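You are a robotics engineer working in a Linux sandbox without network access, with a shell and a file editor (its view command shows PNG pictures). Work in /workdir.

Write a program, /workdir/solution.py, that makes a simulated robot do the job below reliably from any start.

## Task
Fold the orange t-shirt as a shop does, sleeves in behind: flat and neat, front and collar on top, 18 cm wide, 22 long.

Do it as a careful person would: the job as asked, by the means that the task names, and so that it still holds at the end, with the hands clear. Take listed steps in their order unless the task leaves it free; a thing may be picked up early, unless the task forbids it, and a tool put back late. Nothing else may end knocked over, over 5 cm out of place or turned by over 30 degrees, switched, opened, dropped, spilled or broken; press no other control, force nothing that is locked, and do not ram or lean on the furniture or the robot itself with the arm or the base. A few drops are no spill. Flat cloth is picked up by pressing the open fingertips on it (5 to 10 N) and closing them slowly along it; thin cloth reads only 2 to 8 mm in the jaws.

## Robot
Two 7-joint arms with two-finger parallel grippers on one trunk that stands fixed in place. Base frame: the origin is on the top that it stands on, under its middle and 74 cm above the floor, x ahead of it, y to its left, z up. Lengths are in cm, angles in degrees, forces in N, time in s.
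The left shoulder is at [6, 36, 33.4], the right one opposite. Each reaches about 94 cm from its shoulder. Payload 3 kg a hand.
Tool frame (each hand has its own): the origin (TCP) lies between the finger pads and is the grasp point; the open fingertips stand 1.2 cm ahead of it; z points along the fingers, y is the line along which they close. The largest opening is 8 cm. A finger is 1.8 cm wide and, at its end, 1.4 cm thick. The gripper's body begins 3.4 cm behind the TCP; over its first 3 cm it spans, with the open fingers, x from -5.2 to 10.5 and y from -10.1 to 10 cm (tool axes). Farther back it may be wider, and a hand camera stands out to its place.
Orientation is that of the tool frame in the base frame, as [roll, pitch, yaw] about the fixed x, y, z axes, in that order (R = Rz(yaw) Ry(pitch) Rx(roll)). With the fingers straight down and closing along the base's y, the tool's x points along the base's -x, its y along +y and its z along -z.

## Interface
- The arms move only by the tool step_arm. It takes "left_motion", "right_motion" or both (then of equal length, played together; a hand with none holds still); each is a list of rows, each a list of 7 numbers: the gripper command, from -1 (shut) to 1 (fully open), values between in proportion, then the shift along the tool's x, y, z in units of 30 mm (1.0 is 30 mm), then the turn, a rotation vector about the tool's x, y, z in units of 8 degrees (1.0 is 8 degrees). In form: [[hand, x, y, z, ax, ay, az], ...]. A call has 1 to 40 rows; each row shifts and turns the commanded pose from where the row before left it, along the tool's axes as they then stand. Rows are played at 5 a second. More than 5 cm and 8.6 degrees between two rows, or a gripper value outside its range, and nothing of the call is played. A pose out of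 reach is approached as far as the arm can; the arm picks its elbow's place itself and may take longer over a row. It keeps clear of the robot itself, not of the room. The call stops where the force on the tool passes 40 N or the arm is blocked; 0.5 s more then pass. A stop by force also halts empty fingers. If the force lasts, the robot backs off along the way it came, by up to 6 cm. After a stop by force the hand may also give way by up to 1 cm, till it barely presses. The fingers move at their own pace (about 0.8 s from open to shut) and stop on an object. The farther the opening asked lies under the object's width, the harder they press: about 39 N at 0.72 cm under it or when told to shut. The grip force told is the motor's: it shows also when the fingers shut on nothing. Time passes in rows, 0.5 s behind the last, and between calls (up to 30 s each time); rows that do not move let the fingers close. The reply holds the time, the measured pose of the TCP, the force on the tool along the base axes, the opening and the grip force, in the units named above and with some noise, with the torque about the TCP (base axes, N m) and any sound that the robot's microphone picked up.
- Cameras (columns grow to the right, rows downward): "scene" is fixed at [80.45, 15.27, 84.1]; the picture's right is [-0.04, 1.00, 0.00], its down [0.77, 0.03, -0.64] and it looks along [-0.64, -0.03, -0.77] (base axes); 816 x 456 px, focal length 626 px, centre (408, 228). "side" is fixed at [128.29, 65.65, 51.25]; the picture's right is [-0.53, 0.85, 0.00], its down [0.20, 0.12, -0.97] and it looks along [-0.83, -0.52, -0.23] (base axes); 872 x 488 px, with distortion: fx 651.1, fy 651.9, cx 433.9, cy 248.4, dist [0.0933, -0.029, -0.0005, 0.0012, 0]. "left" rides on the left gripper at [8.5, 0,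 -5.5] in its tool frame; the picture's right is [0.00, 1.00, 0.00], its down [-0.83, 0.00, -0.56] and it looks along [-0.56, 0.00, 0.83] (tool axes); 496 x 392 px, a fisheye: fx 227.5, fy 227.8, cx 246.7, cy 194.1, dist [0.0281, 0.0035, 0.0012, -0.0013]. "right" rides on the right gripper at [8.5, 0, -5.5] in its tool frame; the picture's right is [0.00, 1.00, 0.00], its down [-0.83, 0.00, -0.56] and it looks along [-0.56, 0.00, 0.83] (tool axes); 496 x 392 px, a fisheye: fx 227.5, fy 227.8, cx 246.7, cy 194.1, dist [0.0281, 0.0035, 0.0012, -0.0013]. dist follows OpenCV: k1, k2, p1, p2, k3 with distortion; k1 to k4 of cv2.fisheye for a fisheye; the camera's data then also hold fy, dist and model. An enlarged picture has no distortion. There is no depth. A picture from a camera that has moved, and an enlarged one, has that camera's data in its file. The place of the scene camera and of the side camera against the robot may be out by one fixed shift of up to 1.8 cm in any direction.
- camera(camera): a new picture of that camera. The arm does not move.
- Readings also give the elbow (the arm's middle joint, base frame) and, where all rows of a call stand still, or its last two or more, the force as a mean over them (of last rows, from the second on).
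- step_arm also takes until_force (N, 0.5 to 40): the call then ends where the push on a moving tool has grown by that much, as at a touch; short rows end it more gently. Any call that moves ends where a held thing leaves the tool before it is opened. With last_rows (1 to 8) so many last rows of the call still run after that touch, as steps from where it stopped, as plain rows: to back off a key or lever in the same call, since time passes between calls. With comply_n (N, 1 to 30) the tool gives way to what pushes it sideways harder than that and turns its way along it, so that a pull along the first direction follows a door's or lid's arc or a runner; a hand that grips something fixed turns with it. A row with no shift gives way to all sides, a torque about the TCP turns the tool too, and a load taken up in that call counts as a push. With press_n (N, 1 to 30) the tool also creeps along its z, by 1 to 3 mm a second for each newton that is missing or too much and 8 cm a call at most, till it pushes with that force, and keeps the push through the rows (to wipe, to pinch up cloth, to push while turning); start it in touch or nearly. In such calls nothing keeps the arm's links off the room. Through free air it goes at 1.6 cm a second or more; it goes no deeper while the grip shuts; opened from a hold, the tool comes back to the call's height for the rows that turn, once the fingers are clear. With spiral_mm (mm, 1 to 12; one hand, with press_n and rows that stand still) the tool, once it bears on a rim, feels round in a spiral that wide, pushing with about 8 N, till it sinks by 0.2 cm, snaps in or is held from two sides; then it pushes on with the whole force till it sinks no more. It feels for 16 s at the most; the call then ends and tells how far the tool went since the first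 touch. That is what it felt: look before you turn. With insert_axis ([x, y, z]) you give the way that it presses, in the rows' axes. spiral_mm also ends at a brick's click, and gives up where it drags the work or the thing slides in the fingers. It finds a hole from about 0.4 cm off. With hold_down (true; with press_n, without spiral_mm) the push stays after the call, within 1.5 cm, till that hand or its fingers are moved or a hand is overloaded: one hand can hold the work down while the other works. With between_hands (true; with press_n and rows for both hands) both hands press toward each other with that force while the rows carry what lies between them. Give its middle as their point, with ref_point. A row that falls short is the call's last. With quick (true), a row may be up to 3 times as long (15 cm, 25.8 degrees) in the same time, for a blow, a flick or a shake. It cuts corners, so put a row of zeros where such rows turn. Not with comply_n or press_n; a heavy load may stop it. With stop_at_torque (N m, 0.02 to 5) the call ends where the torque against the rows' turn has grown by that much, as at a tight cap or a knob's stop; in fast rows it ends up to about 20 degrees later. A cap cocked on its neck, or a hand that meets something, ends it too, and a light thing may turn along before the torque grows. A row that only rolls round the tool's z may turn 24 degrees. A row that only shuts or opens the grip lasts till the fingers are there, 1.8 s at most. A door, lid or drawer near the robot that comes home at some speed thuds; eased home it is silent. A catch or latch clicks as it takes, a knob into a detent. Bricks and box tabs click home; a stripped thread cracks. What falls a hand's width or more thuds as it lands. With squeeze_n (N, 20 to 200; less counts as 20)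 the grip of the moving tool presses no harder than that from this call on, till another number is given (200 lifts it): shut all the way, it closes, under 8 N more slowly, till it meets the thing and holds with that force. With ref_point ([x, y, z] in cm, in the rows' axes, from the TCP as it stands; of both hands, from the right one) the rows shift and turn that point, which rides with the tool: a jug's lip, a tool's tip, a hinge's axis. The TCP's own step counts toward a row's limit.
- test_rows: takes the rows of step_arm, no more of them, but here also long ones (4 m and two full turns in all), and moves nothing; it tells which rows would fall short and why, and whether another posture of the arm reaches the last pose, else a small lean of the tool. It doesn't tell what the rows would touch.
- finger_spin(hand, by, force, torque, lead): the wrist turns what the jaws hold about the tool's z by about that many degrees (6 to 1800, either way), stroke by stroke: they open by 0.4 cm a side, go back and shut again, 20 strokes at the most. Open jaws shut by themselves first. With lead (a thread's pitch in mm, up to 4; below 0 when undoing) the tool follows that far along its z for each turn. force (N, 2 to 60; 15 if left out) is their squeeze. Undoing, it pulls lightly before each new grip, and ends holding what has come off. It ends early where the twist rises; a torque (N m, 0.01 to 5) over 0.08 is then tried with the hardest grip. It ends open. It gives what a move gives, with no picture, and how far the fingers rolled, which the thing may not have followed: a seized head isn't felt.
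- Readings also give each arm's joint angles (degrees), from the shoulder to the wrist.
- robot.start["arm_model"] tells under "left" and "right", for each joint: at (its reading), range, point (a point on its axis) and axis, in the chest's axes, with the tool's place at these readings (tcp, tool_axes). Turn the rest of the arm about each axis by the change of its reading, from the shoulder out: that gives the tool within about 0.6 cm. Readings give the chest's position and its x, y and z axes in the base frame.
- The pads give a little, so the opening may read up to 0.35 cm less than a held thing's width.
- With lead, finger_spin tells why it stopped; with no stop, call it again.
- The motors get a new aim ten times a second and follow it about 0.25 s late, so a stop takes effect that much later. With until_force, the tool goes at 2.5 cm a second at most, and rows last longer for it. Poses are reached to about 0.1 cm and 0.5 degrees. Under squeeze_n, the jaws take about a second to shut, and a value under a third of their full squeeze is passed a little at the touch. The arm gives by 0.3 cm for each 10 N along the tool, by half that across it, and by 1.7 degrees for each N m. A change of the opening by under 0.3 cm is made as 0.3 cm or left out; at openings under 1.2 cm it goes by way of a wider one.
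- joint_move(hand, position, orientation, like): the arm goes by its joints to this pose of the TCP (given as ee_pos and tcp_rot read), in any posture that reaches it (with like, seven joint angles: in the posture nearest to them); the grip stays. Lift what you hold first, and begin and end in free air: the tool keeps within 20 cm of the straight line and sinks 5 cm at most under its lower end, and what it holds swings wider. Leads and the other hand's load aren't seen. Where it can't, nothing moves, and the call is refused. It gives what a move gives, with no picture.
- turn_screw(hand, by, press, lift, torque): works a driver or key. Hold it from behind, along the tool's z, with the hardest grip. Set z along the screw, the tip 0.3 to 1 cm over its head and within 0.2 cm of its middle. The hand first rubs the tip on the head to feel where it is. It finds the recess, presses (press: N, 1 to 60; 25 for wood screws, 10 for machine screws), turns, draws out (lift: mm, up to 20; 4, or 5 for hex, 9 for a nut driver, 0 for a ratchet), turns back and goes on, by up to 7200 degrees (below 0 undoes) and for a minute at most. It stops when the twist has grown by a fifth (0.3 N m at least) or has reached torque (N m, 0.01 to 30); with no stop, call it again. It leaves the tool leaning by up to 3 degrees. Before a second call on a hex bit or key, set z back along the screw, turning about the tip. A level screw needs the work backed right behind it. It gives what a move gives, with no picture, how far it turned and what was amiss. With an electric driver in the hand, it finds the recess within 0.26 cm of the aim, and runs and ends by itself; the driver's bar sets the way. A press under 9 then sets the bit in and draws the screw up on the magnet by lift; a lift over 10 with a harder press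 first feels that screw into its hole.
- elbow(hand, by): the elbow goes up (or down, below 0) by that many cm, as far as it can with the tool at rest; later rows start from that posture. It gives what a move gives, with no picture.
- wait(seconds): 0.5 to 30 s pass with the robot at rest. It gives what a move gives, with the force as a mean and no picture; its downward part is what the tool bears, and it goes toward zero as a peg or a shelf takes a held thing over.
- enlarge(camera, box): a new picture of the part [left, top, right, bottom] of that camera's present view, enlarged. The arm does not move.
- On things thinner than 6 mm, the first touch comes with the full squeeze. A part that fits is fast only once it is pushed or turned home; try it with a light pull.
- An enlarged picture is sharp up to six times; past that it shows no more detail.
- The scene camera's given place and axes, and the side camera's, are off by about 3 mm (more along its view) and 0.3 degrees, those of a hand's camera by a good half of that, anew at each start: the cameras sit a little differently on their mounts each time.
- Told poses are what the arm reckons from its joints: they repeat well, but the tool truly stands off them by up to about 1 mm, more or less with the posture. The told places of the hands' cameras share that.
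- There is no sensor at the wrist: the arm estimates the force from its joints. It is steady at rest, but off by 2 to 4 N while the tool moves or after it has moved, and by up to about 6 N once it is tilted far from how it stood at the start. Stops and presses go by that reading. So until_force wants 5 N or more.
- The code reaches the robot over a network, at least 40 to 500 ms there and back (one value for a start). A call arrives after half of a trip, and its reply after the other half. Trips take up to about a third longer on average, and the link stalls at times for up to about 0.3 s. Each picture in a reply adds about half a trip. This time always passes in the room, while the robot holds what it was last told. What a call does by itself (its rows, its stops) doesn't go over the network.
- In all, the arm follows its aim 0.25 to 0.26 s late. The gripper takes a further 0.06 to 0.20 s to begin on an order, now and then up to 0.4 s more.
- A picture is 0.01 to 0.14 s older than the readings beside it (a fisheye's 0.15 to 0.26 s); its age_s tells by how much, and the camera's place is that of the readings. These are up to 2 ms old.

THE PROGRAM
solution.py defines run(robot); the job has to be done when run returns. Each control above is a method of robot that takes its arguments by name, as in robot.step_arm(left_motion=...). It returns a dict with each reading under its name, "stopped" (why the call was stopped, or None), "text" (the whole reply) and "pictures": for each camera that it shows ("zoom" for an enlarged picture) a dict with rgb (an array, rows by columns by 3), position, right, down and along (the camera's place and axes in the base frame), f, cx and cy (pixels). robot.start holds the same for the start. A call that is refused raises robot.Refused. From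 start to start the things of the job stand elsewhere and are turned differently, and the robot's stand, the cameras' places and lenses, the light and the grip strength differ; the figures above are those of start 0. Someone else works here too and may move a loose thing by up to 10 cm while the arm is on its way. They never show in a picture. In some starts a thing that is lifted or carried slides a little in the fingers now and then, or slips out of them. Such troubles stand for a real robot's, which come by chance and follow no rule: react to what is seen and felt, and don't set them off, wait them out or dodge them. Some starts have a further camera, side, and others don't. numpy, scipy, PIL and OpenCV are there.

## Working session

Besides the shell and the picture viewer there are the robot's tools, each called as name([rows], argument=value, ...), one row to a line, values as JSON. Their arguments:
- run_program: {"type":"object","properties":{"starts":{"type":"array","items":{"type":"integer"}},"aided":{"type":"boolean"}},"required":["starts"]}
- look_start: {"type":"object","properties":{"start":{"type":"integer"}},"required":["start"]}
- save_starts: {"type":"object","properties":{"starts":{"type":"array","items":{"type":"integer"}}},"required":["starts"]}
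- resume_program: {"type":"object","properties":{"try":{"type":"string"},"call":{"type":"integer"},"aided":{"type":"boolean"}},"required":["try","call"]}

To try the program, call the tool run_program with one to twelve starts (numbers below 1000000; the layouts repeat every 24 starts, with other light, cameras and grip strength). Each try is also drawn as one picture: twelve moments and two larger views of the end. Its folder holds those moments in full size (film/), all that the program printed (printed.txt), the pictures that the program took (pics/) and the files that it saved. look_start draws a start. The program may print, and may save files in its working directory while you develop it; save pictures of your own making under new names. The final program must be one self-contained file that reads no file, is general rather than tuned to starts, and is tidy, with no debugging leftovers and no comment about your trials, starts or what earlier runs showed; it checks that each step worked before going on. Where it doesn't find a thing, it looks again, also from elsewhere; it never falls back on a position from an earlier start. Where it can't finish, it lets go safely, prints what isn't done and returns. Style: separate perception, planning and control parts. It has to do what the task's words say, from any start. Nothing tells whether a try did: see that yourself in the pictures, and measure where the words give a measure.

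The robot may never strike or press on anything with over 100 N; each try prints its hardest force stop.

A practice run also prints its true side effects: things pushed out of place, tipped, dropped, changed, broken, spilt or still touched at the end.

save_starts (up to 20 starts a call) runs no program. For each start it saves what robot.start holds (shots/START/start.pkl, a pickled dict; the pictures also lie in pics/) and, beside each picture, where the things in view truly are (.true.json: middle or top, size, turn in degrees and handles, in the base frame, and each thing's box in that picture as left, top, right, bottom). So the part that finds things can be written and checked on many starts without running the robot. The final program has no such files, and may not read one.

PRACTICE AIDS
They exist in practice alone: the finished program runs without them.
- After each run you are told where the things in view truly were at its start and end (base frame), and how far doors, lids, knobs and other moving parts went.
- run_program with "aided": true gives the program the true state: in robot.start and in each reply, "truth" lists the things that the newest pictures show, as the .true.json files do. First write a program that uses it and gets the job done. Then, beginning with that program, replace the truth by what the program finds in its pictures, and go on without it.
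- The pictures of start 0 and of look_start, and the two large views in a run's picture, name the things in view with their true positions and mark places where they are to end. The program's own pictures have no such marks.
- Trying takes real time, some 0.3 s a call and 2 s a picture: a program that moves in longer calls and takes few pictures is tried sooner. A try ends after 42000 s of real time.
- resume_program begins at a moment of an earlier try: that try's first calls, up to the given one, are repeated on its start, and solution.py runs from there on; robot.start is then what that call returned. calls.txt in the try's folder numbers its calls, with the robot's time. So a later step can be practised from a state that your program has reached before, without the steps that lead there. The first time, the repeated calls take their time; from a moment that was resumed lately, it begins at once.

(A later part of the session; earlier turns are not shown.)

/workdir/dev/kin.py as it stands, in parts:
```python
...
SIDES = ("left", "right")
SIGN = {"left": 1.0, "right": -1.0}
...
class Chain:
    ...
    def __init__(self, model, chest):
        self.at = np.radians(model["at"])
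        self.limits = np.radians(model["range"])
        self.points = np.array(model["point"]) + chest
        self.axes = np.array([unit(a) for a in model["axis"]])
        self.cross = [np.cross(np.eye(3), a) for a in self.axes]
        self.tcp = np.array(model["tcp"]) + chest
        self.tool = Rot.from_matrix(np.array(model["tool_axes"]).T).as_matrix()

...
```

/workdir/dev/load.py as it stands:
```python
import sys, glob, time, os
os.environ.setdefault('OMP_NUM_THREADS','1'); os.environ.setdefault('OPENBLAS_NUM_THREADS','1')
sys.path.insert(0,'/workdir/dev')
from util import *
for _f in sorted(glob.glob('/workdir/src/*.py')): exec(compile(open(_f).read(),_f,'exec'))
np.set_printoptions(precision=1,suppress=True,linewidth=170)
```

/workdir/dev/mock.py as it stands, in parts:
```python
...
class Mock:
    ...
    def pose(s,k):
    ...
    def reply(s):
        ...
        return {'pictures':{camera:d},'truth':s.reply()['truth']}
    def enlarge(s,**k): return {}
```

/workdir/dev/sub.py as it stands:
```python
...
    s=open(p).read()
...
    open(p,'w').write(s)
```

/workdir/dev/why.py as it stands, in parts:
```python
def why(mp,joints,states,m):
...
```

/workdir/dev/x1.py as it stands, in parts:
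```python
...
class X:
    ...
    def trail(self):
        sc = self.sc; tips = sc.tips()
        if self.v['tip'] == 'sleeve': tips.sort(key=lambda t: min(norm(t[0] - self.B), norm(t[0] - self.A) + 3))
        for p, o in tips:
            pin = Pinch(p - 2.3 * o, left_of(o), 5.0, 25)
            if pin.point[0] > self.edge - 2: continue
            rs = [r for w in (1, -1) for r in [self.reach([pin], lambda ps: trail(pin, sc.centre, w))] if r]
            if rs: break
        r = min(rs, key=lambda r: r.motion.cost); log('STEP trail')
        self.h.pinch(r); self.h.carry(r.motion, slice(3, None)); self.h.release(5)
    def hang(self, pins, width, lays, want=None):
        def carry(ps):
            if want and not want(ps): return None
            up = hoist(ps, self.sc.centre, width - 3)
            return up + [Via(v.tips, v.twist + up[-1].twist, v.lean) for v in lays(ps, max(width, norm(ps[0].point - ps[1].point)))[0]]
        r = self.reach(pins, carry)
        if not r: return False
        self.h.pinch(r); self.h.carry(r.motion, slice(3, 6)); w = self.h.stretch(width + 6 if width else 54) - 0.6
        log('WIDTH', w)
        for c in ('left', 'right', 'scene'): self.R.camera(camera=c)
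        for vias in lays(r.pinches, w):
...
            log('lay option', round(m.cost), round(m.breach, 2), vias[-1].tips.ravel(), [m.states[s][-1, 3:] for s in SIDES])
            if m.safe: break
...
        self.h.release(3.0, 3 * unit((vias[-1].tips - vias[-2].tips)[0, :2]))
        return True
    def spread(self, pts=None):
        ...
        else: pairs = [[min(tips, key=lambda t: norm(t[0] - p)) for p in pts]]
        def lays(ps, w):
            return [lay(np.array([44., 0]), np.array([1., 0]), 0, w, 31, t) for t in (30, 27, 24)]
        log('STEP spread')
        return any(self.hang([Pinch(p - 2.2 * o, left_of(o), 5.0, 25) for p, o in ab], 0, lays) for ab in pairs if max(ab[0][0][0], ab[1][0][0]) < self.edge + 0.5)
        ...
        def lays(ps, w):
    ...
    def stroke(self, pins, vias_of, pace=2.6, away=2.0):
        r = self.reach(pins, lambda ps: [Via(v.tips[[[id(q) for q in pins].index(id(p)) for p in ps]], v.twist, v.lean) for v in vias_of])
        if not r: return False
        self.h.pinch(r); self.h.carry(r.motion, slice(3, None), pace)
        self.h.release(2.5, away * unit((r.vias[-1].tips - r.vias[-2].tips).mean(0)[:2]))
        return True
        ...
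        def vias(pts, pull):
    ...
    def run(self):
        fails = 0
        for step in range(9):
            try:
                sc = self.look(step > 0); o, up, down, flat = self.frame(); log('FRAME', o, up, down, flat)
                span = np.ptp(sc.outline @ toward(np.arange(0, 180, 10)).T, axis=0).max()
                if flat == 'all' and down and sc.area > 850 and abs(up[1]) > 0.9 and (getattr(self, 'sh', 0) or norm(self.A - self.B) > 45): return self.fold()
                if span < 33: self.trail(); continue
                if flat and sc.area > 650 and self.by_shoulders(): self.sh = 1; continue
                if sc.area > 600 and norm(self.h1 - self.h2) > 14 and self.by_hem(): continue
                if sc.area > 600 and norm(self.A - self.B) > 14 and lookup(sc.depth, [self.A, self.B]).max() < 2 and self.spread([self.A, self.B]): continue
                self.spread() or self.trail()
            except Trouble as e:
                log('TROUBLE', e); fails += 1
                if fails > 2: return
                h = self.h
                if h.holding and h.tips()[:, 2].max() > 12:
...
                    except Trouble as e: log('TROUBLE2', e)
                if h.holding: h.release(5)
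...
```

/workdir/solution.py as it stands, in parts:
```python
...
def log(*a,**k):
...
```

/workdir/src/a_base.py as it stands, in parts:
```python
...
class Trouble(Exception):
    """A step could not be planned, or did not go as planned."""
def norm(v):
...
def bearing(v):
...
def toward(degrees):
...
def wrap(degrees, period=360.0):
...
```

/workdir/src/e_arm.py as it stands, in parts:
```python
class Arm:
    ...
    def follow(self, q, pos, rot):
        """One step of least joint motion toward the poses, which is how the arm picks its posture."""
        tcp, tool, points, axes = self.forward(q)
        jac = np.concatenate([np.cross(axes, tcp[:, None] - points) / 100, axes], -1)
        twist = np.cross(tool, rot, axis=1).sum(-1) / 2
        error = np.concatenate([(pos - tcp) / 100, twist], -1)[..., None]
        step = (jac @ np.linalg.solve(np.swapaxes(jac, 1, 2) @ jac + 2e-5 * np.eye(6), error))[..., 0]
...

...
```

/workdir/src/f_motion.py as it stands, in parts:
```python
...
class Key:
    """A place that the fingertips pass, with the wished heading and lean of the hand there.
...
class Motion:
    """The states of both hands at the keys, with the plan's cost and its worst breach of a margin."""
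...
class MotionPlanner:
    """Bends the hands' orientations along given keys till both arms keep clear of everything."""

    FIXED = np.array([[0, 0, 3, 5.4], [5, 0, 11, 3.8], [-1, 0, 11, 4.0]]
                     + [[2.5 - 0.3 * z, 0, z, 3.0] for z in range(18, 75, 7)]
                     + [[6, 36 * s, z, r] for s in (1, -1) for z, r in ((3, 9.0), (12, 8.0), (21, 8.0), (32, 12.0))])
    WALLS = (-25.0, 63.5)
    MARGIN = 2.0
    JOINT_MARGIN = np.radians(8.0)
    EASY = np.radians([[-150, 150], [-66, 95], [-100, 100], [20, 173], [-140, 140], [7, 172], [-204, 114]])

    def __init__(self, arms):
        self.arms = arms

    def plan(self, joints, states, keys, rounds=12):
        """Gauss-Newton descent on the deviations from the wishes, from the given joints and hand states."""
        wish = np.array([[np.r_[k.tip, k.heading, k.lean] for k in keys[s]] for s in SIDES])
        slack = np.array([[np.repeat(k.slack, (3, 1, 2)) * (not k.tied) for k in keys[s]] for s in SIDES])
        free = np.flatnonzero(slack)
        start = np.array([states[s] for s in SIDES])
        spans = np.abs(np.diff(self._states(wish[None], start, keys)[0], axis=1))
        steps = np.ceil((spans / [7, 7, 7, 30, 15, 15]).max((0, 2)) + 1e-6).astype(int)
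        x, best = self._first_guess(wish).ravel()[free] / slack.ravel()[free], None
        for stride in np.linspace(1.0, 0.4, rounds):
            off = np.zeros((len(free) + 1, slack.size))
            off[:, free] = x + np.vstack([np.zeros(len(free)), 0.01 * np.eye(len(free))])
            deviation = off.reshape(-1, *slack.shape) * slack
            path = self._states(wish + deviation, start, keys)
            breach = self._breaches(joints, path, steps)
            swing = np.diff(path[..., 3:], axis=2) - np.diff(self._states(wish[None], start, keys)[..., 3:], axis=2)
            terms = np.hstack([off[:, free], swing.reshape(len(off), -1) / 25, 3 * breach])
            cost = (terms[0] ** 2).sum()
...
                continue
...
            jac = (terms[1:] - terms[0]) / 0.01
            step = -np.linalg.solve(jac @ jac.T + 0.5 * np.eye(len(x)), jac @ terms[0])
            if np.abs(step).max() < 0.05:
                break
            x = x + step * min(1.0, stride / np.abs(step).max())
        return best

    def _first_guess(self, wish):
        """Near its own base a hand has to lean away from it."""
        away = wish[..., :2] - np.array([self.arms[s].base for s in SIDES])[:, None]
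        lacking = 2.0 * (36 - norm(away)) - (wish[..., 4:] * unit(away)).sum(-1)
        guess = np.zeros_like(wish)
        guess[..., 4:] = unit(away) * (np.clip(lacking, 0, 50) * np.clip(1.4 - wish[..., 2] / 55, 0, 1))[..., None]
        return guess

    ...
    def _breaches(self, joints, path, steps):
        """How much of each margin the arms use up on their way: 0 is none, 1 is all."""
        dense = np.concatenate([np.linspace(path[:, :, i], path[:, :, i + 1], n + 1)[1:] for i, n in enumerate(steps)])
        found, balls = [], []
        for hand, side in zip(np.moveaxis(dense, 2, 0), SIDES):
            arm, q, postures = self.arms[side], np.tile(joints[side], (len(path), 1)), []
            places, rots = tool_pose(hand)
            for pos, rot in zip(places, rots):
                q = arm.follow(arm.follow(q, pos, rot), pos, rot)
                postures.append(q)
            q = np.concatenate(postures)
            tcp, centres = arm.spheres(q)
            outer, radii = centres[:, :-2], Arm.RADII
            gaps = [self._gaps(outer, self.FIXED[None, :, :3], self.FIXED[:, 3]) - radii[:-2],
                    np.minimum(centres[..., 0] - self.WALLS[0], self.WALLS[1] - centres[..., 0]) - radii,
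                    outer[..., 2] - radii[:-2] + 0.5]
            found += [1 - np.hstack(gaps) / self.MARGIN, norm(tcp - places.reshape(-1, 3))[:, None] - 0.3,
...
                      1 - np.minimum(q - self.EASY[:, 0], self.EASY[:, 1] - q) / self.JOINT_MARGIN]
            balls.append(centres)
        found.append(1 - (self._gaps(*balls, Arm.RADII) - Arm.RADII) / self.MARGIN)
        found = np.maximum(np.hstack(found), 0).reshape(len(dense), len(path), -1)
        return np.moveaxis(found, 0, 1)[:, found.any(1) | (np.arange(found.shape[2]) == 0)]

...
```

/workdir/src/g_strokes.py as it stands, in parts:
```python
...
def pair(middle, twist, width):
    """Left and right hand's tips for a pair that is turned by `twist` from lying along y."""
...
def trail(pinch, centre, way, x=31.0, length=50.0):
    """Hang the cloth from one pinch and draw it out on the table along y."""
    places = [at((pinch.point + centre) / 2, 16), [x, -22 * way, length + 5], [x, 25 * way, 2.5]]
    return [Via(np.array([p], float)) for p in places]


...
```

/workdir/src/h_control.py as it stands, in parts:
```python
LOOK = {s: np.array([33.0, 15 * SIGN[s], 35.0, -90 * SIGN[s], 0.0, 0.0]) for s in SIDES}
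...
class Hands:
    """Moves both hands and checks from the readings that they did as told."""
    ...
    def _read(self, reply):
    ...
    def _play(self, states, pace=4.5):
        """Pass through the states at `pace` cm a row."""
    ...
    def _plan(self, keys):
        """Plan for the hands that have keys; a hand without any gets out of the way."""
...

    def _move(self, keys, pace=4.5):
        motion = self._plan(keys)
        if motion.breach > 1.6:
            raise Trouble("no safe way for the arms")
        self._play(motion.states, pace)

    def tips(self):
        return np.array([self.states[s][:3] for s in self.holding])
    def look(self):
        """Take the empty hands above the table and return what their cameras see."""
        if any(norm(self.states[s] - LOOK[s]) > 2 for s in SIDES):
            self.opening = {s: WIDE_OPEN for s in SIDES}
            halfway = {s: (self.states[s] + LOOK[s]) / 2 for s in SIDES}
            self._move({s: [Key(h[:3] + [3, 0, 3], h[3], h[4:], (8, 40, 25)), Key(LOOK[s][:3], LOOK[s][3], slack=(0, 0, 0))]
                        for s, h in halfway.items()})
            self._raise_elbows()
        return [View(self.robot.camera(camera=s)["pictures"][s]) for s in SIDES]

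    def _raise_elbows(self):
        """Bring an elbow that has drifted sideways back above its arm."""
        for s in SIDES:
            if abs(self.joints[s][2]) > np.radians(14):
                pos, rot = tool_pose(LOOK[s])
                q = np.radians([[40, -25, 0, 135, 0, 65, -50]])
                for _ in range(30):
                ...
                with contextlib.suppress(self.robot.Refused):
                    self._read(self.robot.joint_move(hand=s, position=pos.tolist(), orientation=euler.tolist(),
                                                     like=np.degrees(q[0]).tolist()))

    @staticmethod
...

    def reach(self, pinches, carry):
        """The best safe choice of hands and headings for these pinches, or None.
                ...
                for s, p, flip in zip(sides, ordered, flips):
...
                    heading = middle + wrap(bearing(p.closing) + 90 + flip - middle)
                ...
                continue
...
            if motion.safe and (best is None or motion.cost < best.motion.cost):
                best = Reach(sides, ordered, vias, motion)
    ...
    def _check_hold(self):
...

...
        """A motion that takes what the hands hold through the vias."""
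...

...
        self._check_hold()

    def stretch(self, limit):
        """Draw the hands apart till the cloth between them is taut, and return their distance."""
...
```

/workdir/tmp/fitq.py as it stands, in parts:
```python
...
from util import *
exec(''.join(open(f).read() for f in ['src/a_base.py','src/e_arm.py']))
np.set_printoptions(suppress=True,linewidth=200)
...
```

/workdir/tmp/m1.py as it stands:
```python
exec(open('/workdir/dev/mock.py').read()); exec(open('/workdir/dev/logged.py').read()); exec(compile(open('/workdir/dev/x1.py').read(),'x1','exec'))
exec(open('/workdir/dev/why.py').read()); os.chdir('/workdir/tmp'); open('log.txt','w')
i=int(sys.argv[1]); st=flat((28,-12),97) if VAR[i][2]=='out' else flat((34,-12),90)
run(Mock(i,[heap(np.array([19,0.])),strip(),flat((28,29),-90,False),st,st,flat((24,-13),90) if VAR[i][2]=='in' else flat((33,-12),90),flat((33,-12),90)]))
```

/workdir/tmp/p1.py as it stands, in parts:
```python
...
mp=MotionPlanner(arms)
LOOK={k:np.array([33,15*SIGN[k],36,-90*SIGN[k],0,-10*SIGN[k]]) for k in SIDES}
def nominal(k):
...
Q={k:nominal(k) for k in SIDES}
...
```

```bash
cd /workdir; python3 - <<'E'
def sub(p,*pairs):
    s=open(p).read()
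    for a,b in pairs:
        assert a in s,(p,a)
        s=s.replace(a,b)
    open(p,'w').write(s)
sub('src/e_arm.py',("return np.clip(q + step, *self.limits.T)","return q + step"),("""        self.limits = np.radians(model["range"])\n""",""))
sub('src/f_motion.py',("[-58, 58]","[-100, 100]"),("np.clip(1.2 - wish[..., 2] / 40, 0, 1)","np.clip(1.4 - wish[..., 2] / 55, 0, 1)"),
("""                      1 - np.minimum(q - self.EASY""","""                      (np.abs(np.sin(q[:, 1:2]) * np.sin(q[:, 2:3])) - 0.3) / 0.2,
                      1 - np.minimum(q - self.EASY"""),
("rounds=9","rounds=12"),
("""            if best is None or cost < best.cost:
                best = Motion(dict(zip(SIDES, path[0, :, 1:])), cost, breach[0].max())
""","""            if best and cost > best.cost:
                x = best_x + 0.35 * (x - best_x)
                continue
            best, best_x = Motion(dict(zip(SIDES, path[0, :, 1:])), cost, breach[0].max()), x
"""),("np.linspace(0.9, 0.2, rounds)","np.linspace(1.0, 0.4, rounds)"))
sub('src/h_control.py',("middle = bearing(p.point - self.arms[s].base)","middle = bearing(p.point - self.arms[s].base) - 45 * SIGN[s]"),
("""    def carry(self, vias, pace=4.5):
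        slack = 25 if len(self.holding) == 2 else 60
        self._move({s: self._carry_keys(i, self.states[s][3], vias, slack) for i, s in enumerate(self.holding)}, pace)
        self._check_hold()
""","""    def way(self, vias):
        \"\"\"A motion that takes what the hands hold through the vias.\"\"\"
        return self._plan(self._carry_keys({s: self.states[s][3] for s in self.holding}, vias))

    def carry(self, motion, part=slice(None), pace=4.5):
        self._play({s: states[part] for s, states in motion.states.items()}, pace)
        self._check_hold()
"""),
("""    def _carry_keys(index, heading, vias, slack):
        return [Key(v.tips[index], heading + v.twist, v.lean, (0, slack, 20)) for v in vias]
""","""    def _carry_keys(headings, vias):
        slack = (0, 25 if len(headings) == 2 else 60, 20)
        return {s: [Key(v.tips[i], headings[s] + v.twist, v.lean, slack) for v in vias] for i, s in enumerate(headings)}
"""),
("""            slack = 25 if len(sides) == 2 else 60
            motion = self._plan({s: keys[s] + self._carry_keys(i, keys[s][1].heading, vias, slack) for i, s in enumerate(sides)})
""","""            onward = self._carry_keys({s: keys[s][1].heading for s in sides}, vias)
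            motion = self._plan({s: keys[s] + onward[s] for s in sides})
"""))
sub('dev/x1.py',("self.h.carry(r.vias); ","self.h.carry(r.motion, slice(3, None)); "),("self.h.carry(r.vias[:3])","self.h.carry(r.motion, slice(3, 6))"),
("m = self.h._plan({s: self.h._carry_keys(i, self.h.states[s][3], vias, 25) for i, s in enumerate(SIDES)})","m = self.h.way(vias)"),
("self.h.carry(vias[:1]); self.h.carry(vias[1:], 3.2)","if m.breach > 1.5: raise Trouble('no lay')\n        self.h.carry(m, slice(1)); self.h.carry(m, slice(1, None), 3.2)"),
("self.h.carry(r.vias, pace)","self.h.carry(r.motion, slice(3, None), pace)"),
("try: h.carry([Via(h.tips() * [0, 1, 0] + [32, 0, 7])] if len(h.holding) == 1 else [Via(pair(np.array([33, 0, 7.]), 0, 24))])","try: h.carry(h.way([Via(h.tips() * [0, 0.5, 0] + [32, 0, 7])] if len(h.holding) == 1 else [Via(pair(np.array([33, 0, 7.]), 0, 24))]))"),
("for t in (32, 28, 24)","for t in (30, 27, 24)"))
open('dev/sub.py','w').write('''def sub(p,*pairs):
    s=open(p).read()
    for a,b in pairs:
        assert a in s,(p,a)
        s=s.replace(a,b)
    open(p,'w').write(s)
''')
E
python3 tmp/m1.py 0; grep -v "^  #\|^     \|^TRUTH\|^LOOK\|^FRAME" tmp/log.txt | sed 's/array//g;s/np.float64//g' | cut -c1-170
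```

```text
VARIANT 0 {'tip': 'neck', 'close': 'v', 'station': 'in', 'side': 2, 'hem': 'u', 'shift': 'press', 'cross': 2}
   unsafe 6 1.8 [-83, 90] 
reach [([ 18.7, -10.2])] (('right',), 1, (0.06), [([93.6, -0.9, 13.5])]) 2.0
reach [([ 18.7, -10.2])] (('left',), 1, (0.11), [([-85.6,  -0.1,   1.8])]) 2.5
STEP trail
STEP spread
   unsafe 3 2.2 [-84, -84] r.joint[5]=2.3@2.0
   unsafe 3 2.4 [95, 95] l.joint[6]=5.3@2.0
   unsafe 3 2.4 [95, -84] l.joint[6]=5.3@2.0 r.joint[6]=3.5@2.0
   unsafe 10 4.3 [-84, 95] 
reach [([31. , 21.8]), ([ 31. , -20.6])] None 1.4
   unsafe 3 2.3 [48, -84] r.joint[5]=2.3@2.0
   unsafe 10 2.3 [-131, -84] r.wall[18]=3.3@6.0 r.joint[6]=4.0@2.0
reach [([ 31. , -20.6]), ([31.3, 17.6])] (('left', 'right'), 8, (0.11), [([-139. ,   10.7,    9.3]), ([89.7,  0.1, 15.5])]) 3.3
WIDTH 40.55143626690785
lay option 4 0.14 [ 44.   20.3   2.   44.  -20.3   2. ] [([-131.1,   20.6,   -0.6]), ([95.5, 20.4,  0.5])]
STEP shoulders [28. 29.] [ 0. -1.] False
reach [([40. , -5.2]), ([16. , -5.2])] None 1.0
   unsafe 10 2.1 [0, 0] 
reach [([40. , -5.2]), ([16. , -5.2])] (('left', 'right'), 11, (0.35), [([9.9, 0.8, 0.1]), ([179.8,   4.4,  -0. ])]) 4.6
WIDTH 26.389766741831096
lay option 9 0.19 [20.8 15.   2.  47.2 15.   2. ] [([  2.3,   4.4, -16.8]), ([180.4,   3.9,  20.2])]
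STEP side [ 34. -12.] [0. 1.] [-1.  0.] 1.0
reach [([15. , 12.1]), ([ 20.8, -10. ])] (('left', 'right'), 9, (0.13), [([-26.5,  19.8,  -9.9]), ([92.6, -0.5, 10.6])]) 2.7
STEP shift press
reach [([34., -5.]), ([38., 20.])] (('left', 'right'), 1, (0.02), [([-180.7,    5.6,   -0.1]), ([180.8,   4. ,   0.1])]) 1.0
STEP side [ 34. -12.] [0. 1.] [ 1. -0.] 1.0
reach [([45.1, 18.6]), ([ 47.2, -10. ])] (('left', 'right'), 9, (0.07), [([-182. ,    4.4,   -0.2]), ([90.2,  0. , -1.6])]) 2.3
   unsafe 2 4.5 [-90, 90] l.ik[0]=2.1@0.1 l.joint[2]=4.7@1.0
TROUBLE no safe way for the arms
   unsafe 2 4.5 [-90, 90] l.ik[0]=2.1@0.1 l.joint[2]=4.7@1.0
TROUBLE no safe way for the arms
   unsafe 2 4.5 [-90, 90] l.ik[0]=2.1@0.1 l.joint[2]=4.7@1.0
TROUBLE no safe way for the arms
```

```bash
cd /workdir; grep -v "^TRUTH\|unsafe" tmp/log.txt | tail -42 | grep -v "camera" | sed 's/F=\[0, 0, 7\]//;s/real=.*//' | cut -c1-130
```

```text
  #63 step_arm {'left_motion': 5, 'right_motion': 5, 'press_n': 6} t=91.6 
      l p=[38.1, 19.99, 1.5]  w=3.0 q=[47, 20, -14, 155, 38, 13, -184]
      r p=[34.07, -5.0, 1.5]  w=6.0 q=[54, 23, -3, 147, 20, 13, -150]
  #64 step_arm {'left_motion': 8, 'right_motion': 8, 'press_n': 6} t=93.9 
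      l p=[27.72, 16.93, 1.5]  w=3.0 q=[59, 16, -11, 163, 39, 14, -170]
      r p=[23.66, -7.86, 1.5]  w=6.0 q=[65, 17, -4, 158, 19, 14, -138]
  #65 step_arm {'left_motion': 2, 'right_motion': 2} t=95.0 
      l p=[27.72, 16.93, 8.5]  w=3.0 q=[70, -4, -31, 169, 4, 25, -145]
      r p=[23.66, -7.86, 8.5]  w=6.0 q=[70, 2, -13, 162, 7, 26, -129]
  #66 step_arm {'left_motion': 14, 'right_motion': 14} t=98.5 
      l p=[33.0, 15.0, 36.2]  w=8.0 q=[47, -39, -8, 150, -5, 69, -47]
      r p=[33.0, -15.0, 36.2]  w=8.0 q=[45, -39, -6, 150, -4, 69, -48]
LOOK area 1256.125
STEP side [ 34. -12.] [0. 1.] [ 1. -0.] 1.0
reach [array([45.1, 18.6]), array([ 47.2, -10. ])] (('left', 'right'), 9, np.float64(0.07), [array([-182. ,    4.4,   -0.2]), arra
  #70 step_arm {'left_motion': 14, 'right_motion': 14} t=102.0 
      l p=[45.77, 18.55, 9.67]  w=4.0 q=[67, 14, -41, 146, 22, 29, -175]
      r p=[47.2, -10.26, 9.7]  w=3.0 q=[44, 15, -11, 141, 11, 24, -67]
  #71 step_arm {'left_motion': 4, 'right_motion': 4} t=103.5 
      l p=[45.24, 18.56, 3.0]  w=4.0 q=[58, 25, -28, 144, 39, 22, -187]
      r p=[47.2, -10.07, 3.0]  w=3.0 q=[41, 26, -7, 138, 16, 16, -71]
  #72 step_arm {'left_motion': 5, 'right_motion': 5, 'press_n': 7.0} t=105.2 
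      l p=[45.13, 18.57, 1.5]  w=4.0 q=[56, 28, -25, 143, 42, 21, -189]
      r p=[47.2, -10.03, 1.5]  w=3.0 q=[40, 29, -6, 137, 17, 14, -72]
  #73 step_arm {'left_motion': 1, 'right_motion': 1, 'press_n': 7.0} t=106.1 
      l p=[45.13, 18.57, 1.5]  w=0.35 q=[56, 28, -25, 143, 42, 21, -189]
      r p=[47.2, -10.03, 1.5]  w=0.35 q=[40, 29, -6, 137, 17, 14, -72]
  #74 step_arm {'left_motion': 10, 'right_motion': 10} t=108.8 
      l p=[40.89, 18.37, 2.68]  w=0.35 q=[78, 27, -38, 152, 34, 13, -170]
      r p=[38.6, -9.69, 2.64]  w=0.35 q=[82, 27, -36, 148, -8, 15, -32]
  #75 step_arm {'left_motion': 1, 'right_motion': 1} t=109.7 
      l p=[40.89, 18.37, 2.68]  w=2.5 q=[78, 27, -38, 152, 34, 13, -170]
      r p=[38.6, -9.69, 2.64]  w=2.5 q=[82, 27, -36, 148, -8, 15, -32]
  #76 step_arm {'left_motion': 3, 'right_motion': 3} t=111.0 
      l p=[38.67, 17.55, 9.61]  w=2.5 q=[113, 15, -74, 158, 14, 22, -154]
      r p=[35.75, -8.38, 9.39]  w=2.5 q=[98, 12, -49, 151, -19, 27, -24]
TROUBLE no safe way for the arms
TROUBLE no safe way for the arms
TROUBLE no safe way for the arms
```

```bash
cd /workdir; python3 - <<'E'
exec(open('dev/sub.py').read())
sub('src/f_motion.py',("[-100, 100]","[-150, 150]"),("- 0.3) / 0.2,","- 0.3) / 0.4,"))
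sub('src/h_control.py',("""            self._move({s: [Key(h[:3] + [3, 0, 3], h[3], h[4:], (8, 40, 25)), Key(LOOK[s][:3], LOOK[s][3], slack=(0, 0, 0))]
                        for s, h in halfway.items()})
            self._raise_elbows()
""","""            motion = self._plan({s: [Key(h[:3] + [3, 0, 3], h[3], h[4:], (8, 40, 25)),
                                     Key(LOOK[s][:3], LOOK[s][3], slack=(0, 0, 0))] for s, h in halfway.items()})
            if motion.breach < 1.5:
                self._play(motion.states)
            else:
                self._play({s: [np.r_[at(state, max(state[2], 18)), state[3:]]] for s, state in self.states.items()})
            self._settle_postures()
"""),
('''    def _raise_elbows(self):
        """Bring an elbow that has drifted sideways back above its arm."""
        for s in SIDES:
            if abs(self.joints[s][2]) > np.radians(14):
''','''    def _settle_postures(self):
        """Take an arm to its looking pose by its joints, if it is not there with its elbow on top."""
        for s in SIDES + SIDES[:1]:
            if abs(self.joints[s][2]) > np.radians(10) or norm(self.states[s][:3] - LOOK[s][:3]) > 2:
'''),
("""                                                     like=np.degrees(q[0]).tolist()))
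""","""                                                     like=np.degrees(q[0]).tolist()))
                    self.states[s][3] = LOOK[s][3] + wrap(self.states[s][3] - LOOK[s][3])
"""),
('''    def _move(self, keys, pace=4.5):
        motion = self._plan(keys)
        if motion.breach > 1.6:
            raise Trouble("no safe way for the arms")
        self._play(motion.states, pace)

''',''))
sub('dev/why.py',("ik=norm","swivel=(np.abs(np.sin(Q[:,1:2])*np.sin(Q[:,2:3]))-.3)/.4,ik=norm"))
E
cat > tmp/p2.py <<'E'
__name__='x'
exec(open('/workdir/tmp/p1.py').read().replace("0,-10*SIGN[k]","0,0")); log=print; exec(open('/workdir/dev/why.py').read())
for w in (30,42,48):
 for tr in (32,28,24):
  for h in (-90,-45,0):
    vias=[Via(pair(HOLD,0,w))]+lay(np.array([44.,0]),np.array([1.,0]),0,w,31,tr)
    m=mp.plan(Q,LOOK,Hands._carry_keys({'left':h,'right':-h},vias))
    print(w,tr,h,round(m.cost),round(m.breach,2),m.states['left'][1,3:],m.states['left'][2,3:])
E
python3 tmp/p2.py
```

```text
30 32 -90 1 0.03 [-90.5   9.3  -9.1] [-90.2  21.6  -3.5]
30 32 -45 2 0.05 [-50.   13.1  -9.4] [-46.9  22.4  -2.9]
30 32 0 5 0.07 [ -7.6  23.6 -12.6] [-3.  25.2 -3.6]
30 28 -90 0 0.03 [-90.3   7.7  -3.8] [-90.1  20.3  -0.4]
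30 28 -45 1 0.03 [-47.3  10.7  -5.4] [-45.7  21.4  -1.4]
30 28 0 3 0.05 [-4.3 18.7 -9.8] [-1.5 23.9 -3. ]
30 24 -90 0 0.0 [-90.    5.4  -0.6] [-90.   20.2  -0.3]
30 24 -45 0 0.04 [-45.    6.3  -1.8] [-45.   20.3  -0.5]
30 24 0 1 0.03 [-2.3 13.8 -5.3] [-0.8 22.6 -1.6]
42 32 -90 5 0.07 [-90.7  19.6 -16.8] [-90.2  26.7  -7.4]
42 32 -45 8 0.09 [-47.   23.8 -20.7] [-44.9  26.8  -8.9]
42 32 0 12 0.1 [ -9.1  33.4 -18.5] [-3.7 28.4 -5.6]
42 28 -90 3 0.06 [-90.4  16.1 -11.5] [-90.1  23.9  -4.1]
42 28 -45 4 0.06 [-50.6  21.1 -11.2] [-47.   24.7  -3.2]
42 28 0 7 0.08 [ -5.8  28.6 -13. ] [-2.2 27.1 -4.1]
42 24 -90 1 0.16 [-90.   10.7  -6. ] [-90.   20.4  -0.4]
42 24 -45 2 0.04 [-47.7  15.9  -7.2] [-45.8  22.7  -1.8]
42 24 0 4 0.05 [-3.5 22.6 -8.4] [-1.3 25.1 -2.5]
48 32 -90 8 0.08 [-91.3  23.9 -20.7] [-90.3  29.1  -9.4]
48 32 -45 15 0.23 [-40.4  29.1 -27.4] [-41.7  32.7 -15.1]
48 32 0 15 0.1 [ -9.1  38.2 -20.8] [-3.5 30.  -6.2]
48 28 -90 4 0.08 [-90.3  20.9 -13.8] [-90.1  26.   -5.1]
48 28 -45 7 0.08 [-50.2  25.4 -15.3] [-47.4  28.7  -7. ]
48 28 0 10 0.08 [ -5.7  33.5 -13.1] [-2.2 28.4 -4. ]
48 24 -90 2 0.06 [-90.   15.8  -8.4] [-90.   22.6  -2.1]
48 24 -45 3 0.05 [-48.3  20.4  -8.8] [-46.   23.8  -2.2]
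48 24 0 5 0.06 [-3.6 26.6 -8.7] [-1.3 26.3 -2.6]
```

```bash
cd /workdir; python3 - <<'E'
exec(open('dev/sub.py').read())
sub('src/g_strokes.py',("x=31.0","x=32.0"),("[x, -22 * way, length + 5], [x, 25 * way, 2.5]","[x, -25 * way, length + 3], [x, 21 * way, 2.5]"))
sub('src/h_control.py',('''    def stretch(''','''    def raise_elbows(self):
        for s in SIDES:
            if abs(np.sin(self.joints[s][1]) * np.sin(self.joints[s][2])) > 0.2:
                with contextlib.suppress(self.robot.Refused):
                    self._read(self.robot.elbow(hand=s, by=10))

    def stretch('''))
sub('dev/x1.py',("        r = self.reach(pins, carry)\n","        r = self.reach(pins, carry) or self.reach(pins, lambda ps: carry(ps) and carry(ps)[:3])\n"),
("        log('WIDTH', w)\n","        log('WIDTH', w); self.h.raise_elbows()\n"),("5.0, 25)","5.0, 30)"))
sub('dev/mock.py',("    def enlarge(","""    def elbow(s,hand,by):
        p,R=s.pose(hand)
        for i in range(40): s.q[hand]=s.arms[hand].follow(s.q[hand]*np.where(np.arange(7)==2,.8 if i<35 else 1,1),p[None],R[None])
        return s.reply()
    def enlarge("""))
E
cat > build.sh <<'E'
#!/bin/sh
# build.sh [extra dev files]: joins src (and the dev files) into solution.py
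cd /workdir; cat src/*.py "$@" > solution.py; python3 -m py_compile solution.py && wc -l solution.py
E
chmod +x build.sh
for i in 0 4 5 6; do python3 tmp/m1.py $i; grep  "^VAR\|^STEP\|None\|TROU\|Error\|lay opt" tmp/log.txt | grep -v "^  \|FRAME" | sed 's/array//g;s/np.float64//g' | cut -c1-110; grep -c joint_move tmp/log.txt; done
```

```text
VARIANT 0 {'tip': 'neck', 'close': 'v', 'station': 'in', 'side': 2, 'hem': 'u', 'shift': 'press', 'cross': 2}
STEP trail
STEP spread
lay option 5 0.09 [ 44.   22.4   2.   44.  -22.4   2. ] [([-83.2,  20.6,  -0.7]), ([95.2, 20.6,  0.6])]
STEP shoulders [28. 29.] [ 0. -1.] False
lay option 7 0.35 [47.2 22.   2.  20.8 22.   2. ] [([-177.3,    3.5,   14.9]), ([170.2,   4.4,  13.1])]
STEP side [ 34. -12.] [0. 1.] [-1.  0.] 1.0
STEP shift press
STEP side [ 34. -12.] [0. 1.] [ 1. -0.] 1.0
STEP cross
9
VARIANT 4 {'tip': 'neck', 'close': 'u', 'station': 'out', 'side': 1, 'hem': 'u', 'shift': 'press', 'cross': 2}
STEP trail
STEP spread
lay option 13 0.1 [ 44.   22.4   2.   44.  -22.4   2. ] [([-85.9,  20.8,  -0.6]), ([100.6,  20.9,   0.6])]
STEP shoulders [28. 29.] [ 0. -1.] False
lay option 9 0.27 [36.6 23.6  2.  10.4 20.4  2. ] [([-73.8,  -1.5,  20.2]), ([115. ,  20.4,   7.9])]
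STEP side [ 28. -12.] [-0.1  1. ] [1.  0.1] 7.437386868102877
STEP side [ 28. -12.] [-0.1  1. ] [-1.  -0.1] 1.0
reach [([6. , 9.5])] None 1.3
STEP cross
9
VARIANT 5 {'tip': 'sleeve', 'close': 'u', 'station': 'in', 'side': 2, 'hem': 'v', 'shift': 'pinch', 'cross': 2
STEP trail
STEP spread
lay option 15 0.11 [ 44.   22.4   2.   44.  -22.4   2. ] [([-85.7,  20.9,  -0.5]), ([100. ,  21.3,   0.5])]
STEP shoulders [28. 29.] [ 0. -1.] False
lay option 2 0.15 [47.2 22.   2.  20.8 22.   2. ] [([-76.2,   1.1,  20.1]), ([107.4,   5.7,  16.6])]
STEP side [ 34. -12.] [0. 1.] [-1.  0.] 1.0
STEP shift pinch
STEP side [ 24. -13.] [0. 1.] [ 1. -0.] 8.999999999999996
STEP cross
9
VARIANT 6 {'tip': 'neck', 'close': 'd', 'station': 'in', 'side': 1, 'hem': 'v', 'shift': 'pinch', 'cross': 1}
STEP trail
STEP spread
lay option 8 0.1 [ 44.   22.4   2.   44.  -22.4   2. ] [([-83.4,  20.8,  -0.7]), ([95.9, 20.8,  0.6])]
STEP shoulders [28. 29.] [ 0. -1.] False
lay option 7 0.26 [47.2 22.   2.  20.8 22.   2. ] [([-135.1,    2.1,   20.8]), ([132.5,   5.7,  17.5])]
STEP side [ 34. -12.] [0. 1.] [-1.  0.] 1.0
STEP shift pinch
STEP side [ 33. -12.] [0. 1.] [ 1. -0.] 1.0
STEP cross
12
```

```bash
cd /workdir; python3 - <<'E'
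exec(open('dev/sub.py').read())
sub('dev/x1.py',("""        def lays(ps, w):
            return [lay(np.array([44., 0])""","""        def lays(ps, w):
            if w < 35: return [lay(np.array([27., 22 * s]), toward(90 * s), -90 * s, w, 38, 45) for s in (1, -1)]
            return [lay(np.array([44., 0])"""),("0, w, 31, t)","0, w, 31 if w > 42 else 35, t)"))
E
python3 tmp/m1.py 1; grep -c "STEP" tmp/log.txt; grep "Error\|TROU" tmp/log.txt; ./build.sh dev/logged.py dev/x1.py
```

```text
6
TROUBLE no lay
862 solution.py
```

run_program(starts=[0,3,4,5,6,10,12,13,1,2,11,17], aided=true)

```text
start 0: the program ran to its end; ended at 81 s after 38 calls; force stops 1, the hardest at 53 N; side effects: child tee on the floor; picture: runs/007_start0/film.png
truly, at the start (base frame, cm): orange t-shirt middle [18.6, -0.2, 2.8], its own corners (two of the hem, then the upper outer ends) [[20.6, 6.0, 0.2], [11.8, 3.4, 0.2], [9.0, 0.4, 0.1], [27.0, 3.9, 0.1]], the middle of its top edge [16.3, -10.1, 0.2], 21% lying open
truly, at the end (base frame, cm): orange t-shirt middle [38.9, -4.1, -72.2], its own corners (two of the hem, then the upper outer ends) [[49.9, 13.9, -73.1], [37.3, 17.1, -73.2], [48.7, -6.4, -72.5], [40.0, -13.8, -67.5]], the middle of its top edge [42.4, -18.8, -72.1], 37% lying open

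start 3: the program ran to its end; ended at 120 s after 50 calls; force stops 1, the hardest at 51 N; side effects: child tee is still touched; picture: runs/007_start3/film.png
truly, at the start (base frame, cm): orange t-shirt middle [18.3, 10.7, 2.8], its own corners (two of the hem, then the upper outer ends) [[18.1, 17.2, 0.2], [10.6, 11.8, 0.2], [9.0, 8.1, 0.1], [24.8, 17.4, 0.1]], the middle of its top edge [19.4, 0.5, 0.2], 20% lying open
truly, at the end (base frame, cm): orange t-shirt middle [30.4, 1.3, 1.5], its own corners (two of the hem, then the upper outer ends) [[32.6, 24.3, 0.2], [27.3, 11.0, 1.6], [35.1, -17.6, 1.9], [28.3, 13.8, 0.1]], the middle of its top edge [21.4, -6.2, 0.5], 40% lying open; yellow star tray middle [19.5, -16.0, -22.7], turned 90.0 degrees; green star tray middle [19.5, 27.0, -22.7], turned 90.0 degrees; white ball cap middle [30.0, 40.6, -24.8], turned 180.0 degrees; rack board middle [18.5, 5.5, -25.9], turned 90.0 degrees; white ball cap middle [30.0, 46.0, -24.8], turned 180.0 degrees; white ball cap middle [24.5, 46.0, -24.8], turned 180.0 degrees; white divider middle [12.5, 46.9, -23.4], turned 180.0 degrees

start 4: the program ran to its end; ended at 111 s after 57 calls; force stops 0; side effects: none; picture: runs/007_start4/film.png
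truly, at the start (base frame, cm): orange t-shirt middle [26.2, 4.6, 2.8], its own corners (two of the hem, then the upper outer ends) [[29.2, 10.4, 0.2], [20.1, 9.3, 0.2], [16.8, 6.8, 0.1], [35.1, 7.3, 0.1]], the middle of its top edge [22.3, -4.8, 0.2], 20% lying open
truly, at the end (base frame, cm): orange t-shirt middle [40.2, -2.7, 1.2], its own corners (two of the hem, then the upper outer ends) [[44.4, 22.2, 0.5], [24.0, 7.5, 0.2], [39.3, -3.6, 3.1], [30.2, -1.2, 0.5]], the middle of its top edge [42.3, -20.6, 0.5], 41% lying open; rack board middle [18.5, 5.5, -25.9], turned 90.0 degrees; yellow star tray middle [19.5, -16.0, -22.7], turned 90.0 degrees

start 5: the program ran to its end; ended at 174 s after 74 calls; force stops 0; side effects: none; picture: runs/007_start5/film.png
truly, at the start (base frame, cm): orange t-shirt middle [19.9, 5.1, 2.8], its own corners (two of the hem, then the upper outer ends) [[23.4, 10.7, 0.2], [14.2, 10.4, 0.2], [10.7, 8.3, 0.1], [29.0, 7.0, 0.1]], the middle of its top edge [15.1, -3.8, 0.2], 20% lying open
truly, at the end (base frame, cm): orange t-shirt middle [38.6, -4.4, 0.6], its own corners (two of the hem, then the upper outer ends) [[27.7, -6.2, 1.6], [44.6, -28.5, 0.4], [22.8, -15.2, 0.1], [46.2, 18.8, 2.0]], the middle of its top edge [28.0, 8.4, 0.9], 55% lying open; yellow star tray middle [19.5, -16.0, -22.7], turned 90.0 degrees; pink star tray middle [16.5, 5.5, -22.7], turned 90.0 degrees; rack board middle [18.5, 5.5, -25.9], turned 90.0 degrees

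start 6: the program ran to its end; ended at 153 s after 69 calls; force stops 0; side effects: child tee is still touched; picture: runs/007_start6/film.png
truly, at the start (base frame, cm): orange t-shirt middle [18.4, 8.0, 2.8], its own corners (two of the hem, then the upper outer ends) [[19.3, 14.5, 0.2], [11.0, 10.5, 0.2], [8.8, 7.1, 0.1], [25.9, 13.5, 0.1]], the middle of its top edge [17.7, -2.1, 0.2], 20% lying open
truly, at the end (base frame, cm): orange t-shirt middle [33.9, 2.2, 1.5], its own corners (two of the hem, then the upper outer ends) [[29.2, 1.6, 0.2], [35.8, 25.5, 0.2], [34.3, 16.7, 1.2], [30.0, -22.1, 0.1]], the middle of its top edge [36.4, -4.0, 0.5], 39% lying open; rack board middle [18.5, 5.5, -25.9], turned 90.0 degrees

start 10: the program ran to its end; ended at 154 s after 67 calls; force stops 1, the hardest at 58 N; side effects: child tee is still touched; picture: runs/007_start10/film.png
truly, at the start (base frame, cm): orange t-shirt middle [24.6, 1.8, 2.8], its own corners (two of the hem, then the upper outer ends) [[26.3, 8.1, 0.2], [17.6, 5.1, 0.2], [14.9, 2.1, 0.1], [32.8, 6.3, 0.1]], the middle of its top edge [22.7, -8.2, 0.2], 21% lying open
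truly, at the end (base frame, cm): orange t-shirt middle [35.7, -3.7, 1.5], its own corners (two of the hem, then the upper outer ends) [[30.1, 23.6, 0.4], [29.4, -7.2, 2.7], [32.0, -25.5, 0.5], [28.7, -7.4, 1.8]], the middle of its top edge [35.9, -14.6, 0.2], 39% lying open; white tube middle [21.5, -29.7, -22.0], turned 180.0 degrees; yellow star tray middle [19.5, -16.0, -22.7], turned 90.0 degrees; white tube middle [21.5, -34.9, -22.0], turned 180.0 degrees; white tube middle [15.5, -29.7, -22.0], turned 180.0 degrees; pink star tray middle [16.5, 5.5, -22.7], turned 90.0 degrees; white tube middle [15.5, -34.9, -22.0], turned 180.0 degrees; white tube middle [9.5, -29.7, -22.0], turned 180.0 degrees; rack board middle [18.5, 5.5, -25.9], turned 90.0 degrees; white tube middle [9.5, -34.9, -22.0], turned 180.0 degrees

start 12: the program ran to its end; ended at 139 s after 52 calls; force stops 0; side effects: child tee is still touched; picture: runs/007_start12/film.png
truly, at the start (base frame, cm): orange t-shirt middle [26.7, 6.4, 2.8], its own corners (two of the hem, then the upper outer ends) [[29.7, 12.2, 0.2], [20.6, 11.1, 0.2], [17.3, 8.7, 0.1], [35.6, 9.1, 0.1]], the middle of its top edge [22.7, -3.0, 0.2], 20% lying open
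truly, at the end (base frame, cm): orange t-shirt middle [32.0, 12.9, 2.6], its own corners (two of the hem, then the upper outer ends) [[22.9, 7.9, 1.0], [28.2, 4.6, 3.0], [40.7, 0.0, 0.1], [32.1, 20.9, 2.0]], the middle of its top edge [31.2, 3.4, 3.3], 21% lying open; pink star tray middle [16.5, 5.5, -22.7], turned 90.0 degrees; rack board middle [18.5, 5.5, -25.9], turned 90.0 degrees

start 13: the program ran to its end; ended at 144 s after 65 calls; force stops 0; side effects: child tee is still touched; picture: runs/007_start13/film.png
truly, at the start (base frame, cm): orange t-shirt middle [26.0, 10.3, 2.8], its own corners (two of the hem, then the upper outer ends) [[28.4, 16.4, 0.2], [19.4, 14.4, 0.2], [16.4, 11.7, 0.1], [34.6, 13.9, 0.1]], the middle of its top edge [23.0, 0.6, 0.2], 20% lying open
truly, at the end (base frame, cm): orange t-shirt middle [34.1, 3.0, 2.0], its own corners (two of the hem, then the upper outer ends) [[34.0, -18.1, 0.4], [37.4, -10.7, 0.2], [31.4, 16.9, 0.6], [37.9, 2.3, 0.1]], the middle of its top edge [33.6, 20.2, 1.4], 28% lying open; yellow star tray middle [19.5, -16.0, -22.7], turned 90.0 degrees; rack board middle [18.5, 5.5, -25.9], turned 90.0 degrees

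start 1: the program ran to its end; ended at 105 s after 38 calls; force stops 0; side effects: child tee is still touched; picture: runs/007_start1/film.png
truly, at the start (base frame, cm): orange t-shirt middle [22.6, -6.6, 2.8], its own corners (two of the hem, then the upper outer ends) [[19.9, -12.6, 0.2], [29.0, -11.0, 0.2], [32.1, -8.3, 0.1], [13.8, -9.9, 0.1]], the middle of its top edge [25.9, 3.0, 0.2], 20% lying open; small screen middle [33.5, -61.0, 11.3], turned -90.0 degrees
truly, at the end (base frame, cm): orange t-shirt middle [32.0, -1.5, 1.4], its own corners (two of the hem, then the upper outer ends) [[24.0, 3.5, 4.0], [25.0, 11.7, 0.1], [23.4, 15.4, 0.4], [30.2, -14.9, 0.1]], the middle of its top edge [34.9, 2.6, 3.7], 35% lying open; yellow star tray middle [20.5, 16.0, -22.7], turned -90.0 degrees; green star tray middle [20.5, -27.0, -22.7], turned -90.0 degrees; pink star tray middle [23.5, -5.5, -22.7], turned -90.0 degrees; white tube middle [18.5, 29.7, -22.0], turned 0.0 degrees; white tube middle [12.5, 29.7, -22.0], turned 0.0 degrees; white tube middle [18.5, 34.9, -22.0], turned 0.0 degrees; rack board middle [21.5, -5.5, -25.9], turned -90.0 degrees; white tube middle [12.5, 34.9, -22.0], turned 0.0 degrees; small screen middle [33.5, -61.0, 11.3], turned -90.0 degrees

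start 2: the program ran to its end; ended at 165 s after 62 calls; force stops 0; side effects: child tee is still touched; picture: runs/007_start2/film.png
truly, at the start (base frame, cm): orange t-shirt middle [21.1, -0.8, 2.8], its own corners (two of the hem, then the upper outer ends) [[18.9, -6.9, 0.2], [27.8, -4.7, 0.2], [30.7, -1.9, 0.1], [12.6, -4.6, 0.1]], the middle of its top edge [23.9, 9.0, 0.2], 21% lying open; small screen middle [33.5, -61.0, 11.3], turned -90.0 degrees
truly, at the end (base frame, cm): orange t-shirt middle [29.3, -9.2, 2.4], its own corners (two of the hem, then the upper outer ends) [[36.9, 2.6, 1.3], [26.6, 5.8, 0.2], [30.1, 2.8, 0.1], [32.6, -21.4, 2.5]], the middle of its top edge [34.1, -11.6, 1.6], 25% lying open; small screen middle [33.5, -61.0, 11.3], turned -90.0 degrees

start 11: the program ran to its end; ended at 154 s after 70 calls; force stops 1, the hardest at 40 N; side effects: child tee is still touched; picture: runs/007_start11/film.png
truly, at the start (base frame, cm): orange t-shirt middle [25.6, 4.4, 2.8], its own corners (two of the hem, then the upper outer ends) [[24.8, -2.1, 0.2], [32.9, 2.1, 0.2], [35.1, 5.5, 0.1], [18.1, -1.3, 0.1]], the middle of its top edge [26.0, 14.5, 0.2], 21% lying open
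truly, at the end (base frame, cm): orange t-shirt middle [28.2, -23.0, 21.4], its own corners (two of the hem, then the upper outer ends) [[12.8, -20.8, 39.1], [42.2, -20.7, 38.5], [44.2, -23.4, 8.5], [11.9, -21.2, 7.7]], the middle of its top edge [28.3, -23.2, 2.4], 17% lying open

start 17: the program ran to its end; ended at 121 s after 57 calls; force stops 0; side effects: child tee is still touched; picture: runs/007_start17/film.png
truly, at the start (base frame, cm): orange t-shirt middle [22.5, 0.2, 2.8], its own corners (two of the hem, then the upper outer ends) [[20.4, -6.0, 0.2], [29.3, -3.5, 0.2], [32.1, -0.5, 0.1], [14.1, -3.9, 0.1]], the middle of its top edge [24.8, 10.1, 0.2], 21% lying open; small screen middle [33.5, -61.0, 11.3], turned -90.0 degrees
truly, at the end (base frame, cm): orange t-shirt middle [37.4, 8.9, 0.9], its own corners (two of the hem, then the upper outer ends) [[20.3, -7.2, 0.5], [49.9, -14.3, 0.6], [33.4, 11.2, 0.1], [24.2, 21.3, 0.1]], the middle of its top edge [43.3, 22.8, 1.4], 61% lying open; yellow star tray middle [20.5, 16.0, -22.7], turned -90.0 degrees; white tube middle [18.5, 34.9, -22.0], turned 0.0 degrees; white tube middle [12.5, 29.7, -22.0], turned 0.0 degrees; white tube middle [12.5, 34.9, -22.0], turned 0.0 degrees; pink star tray middle [23.5, -5.5, -22.7], turned -90.0 degrees; rack board middle [21.5, -5.5, -25.9], turned -90.0 degrees
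```

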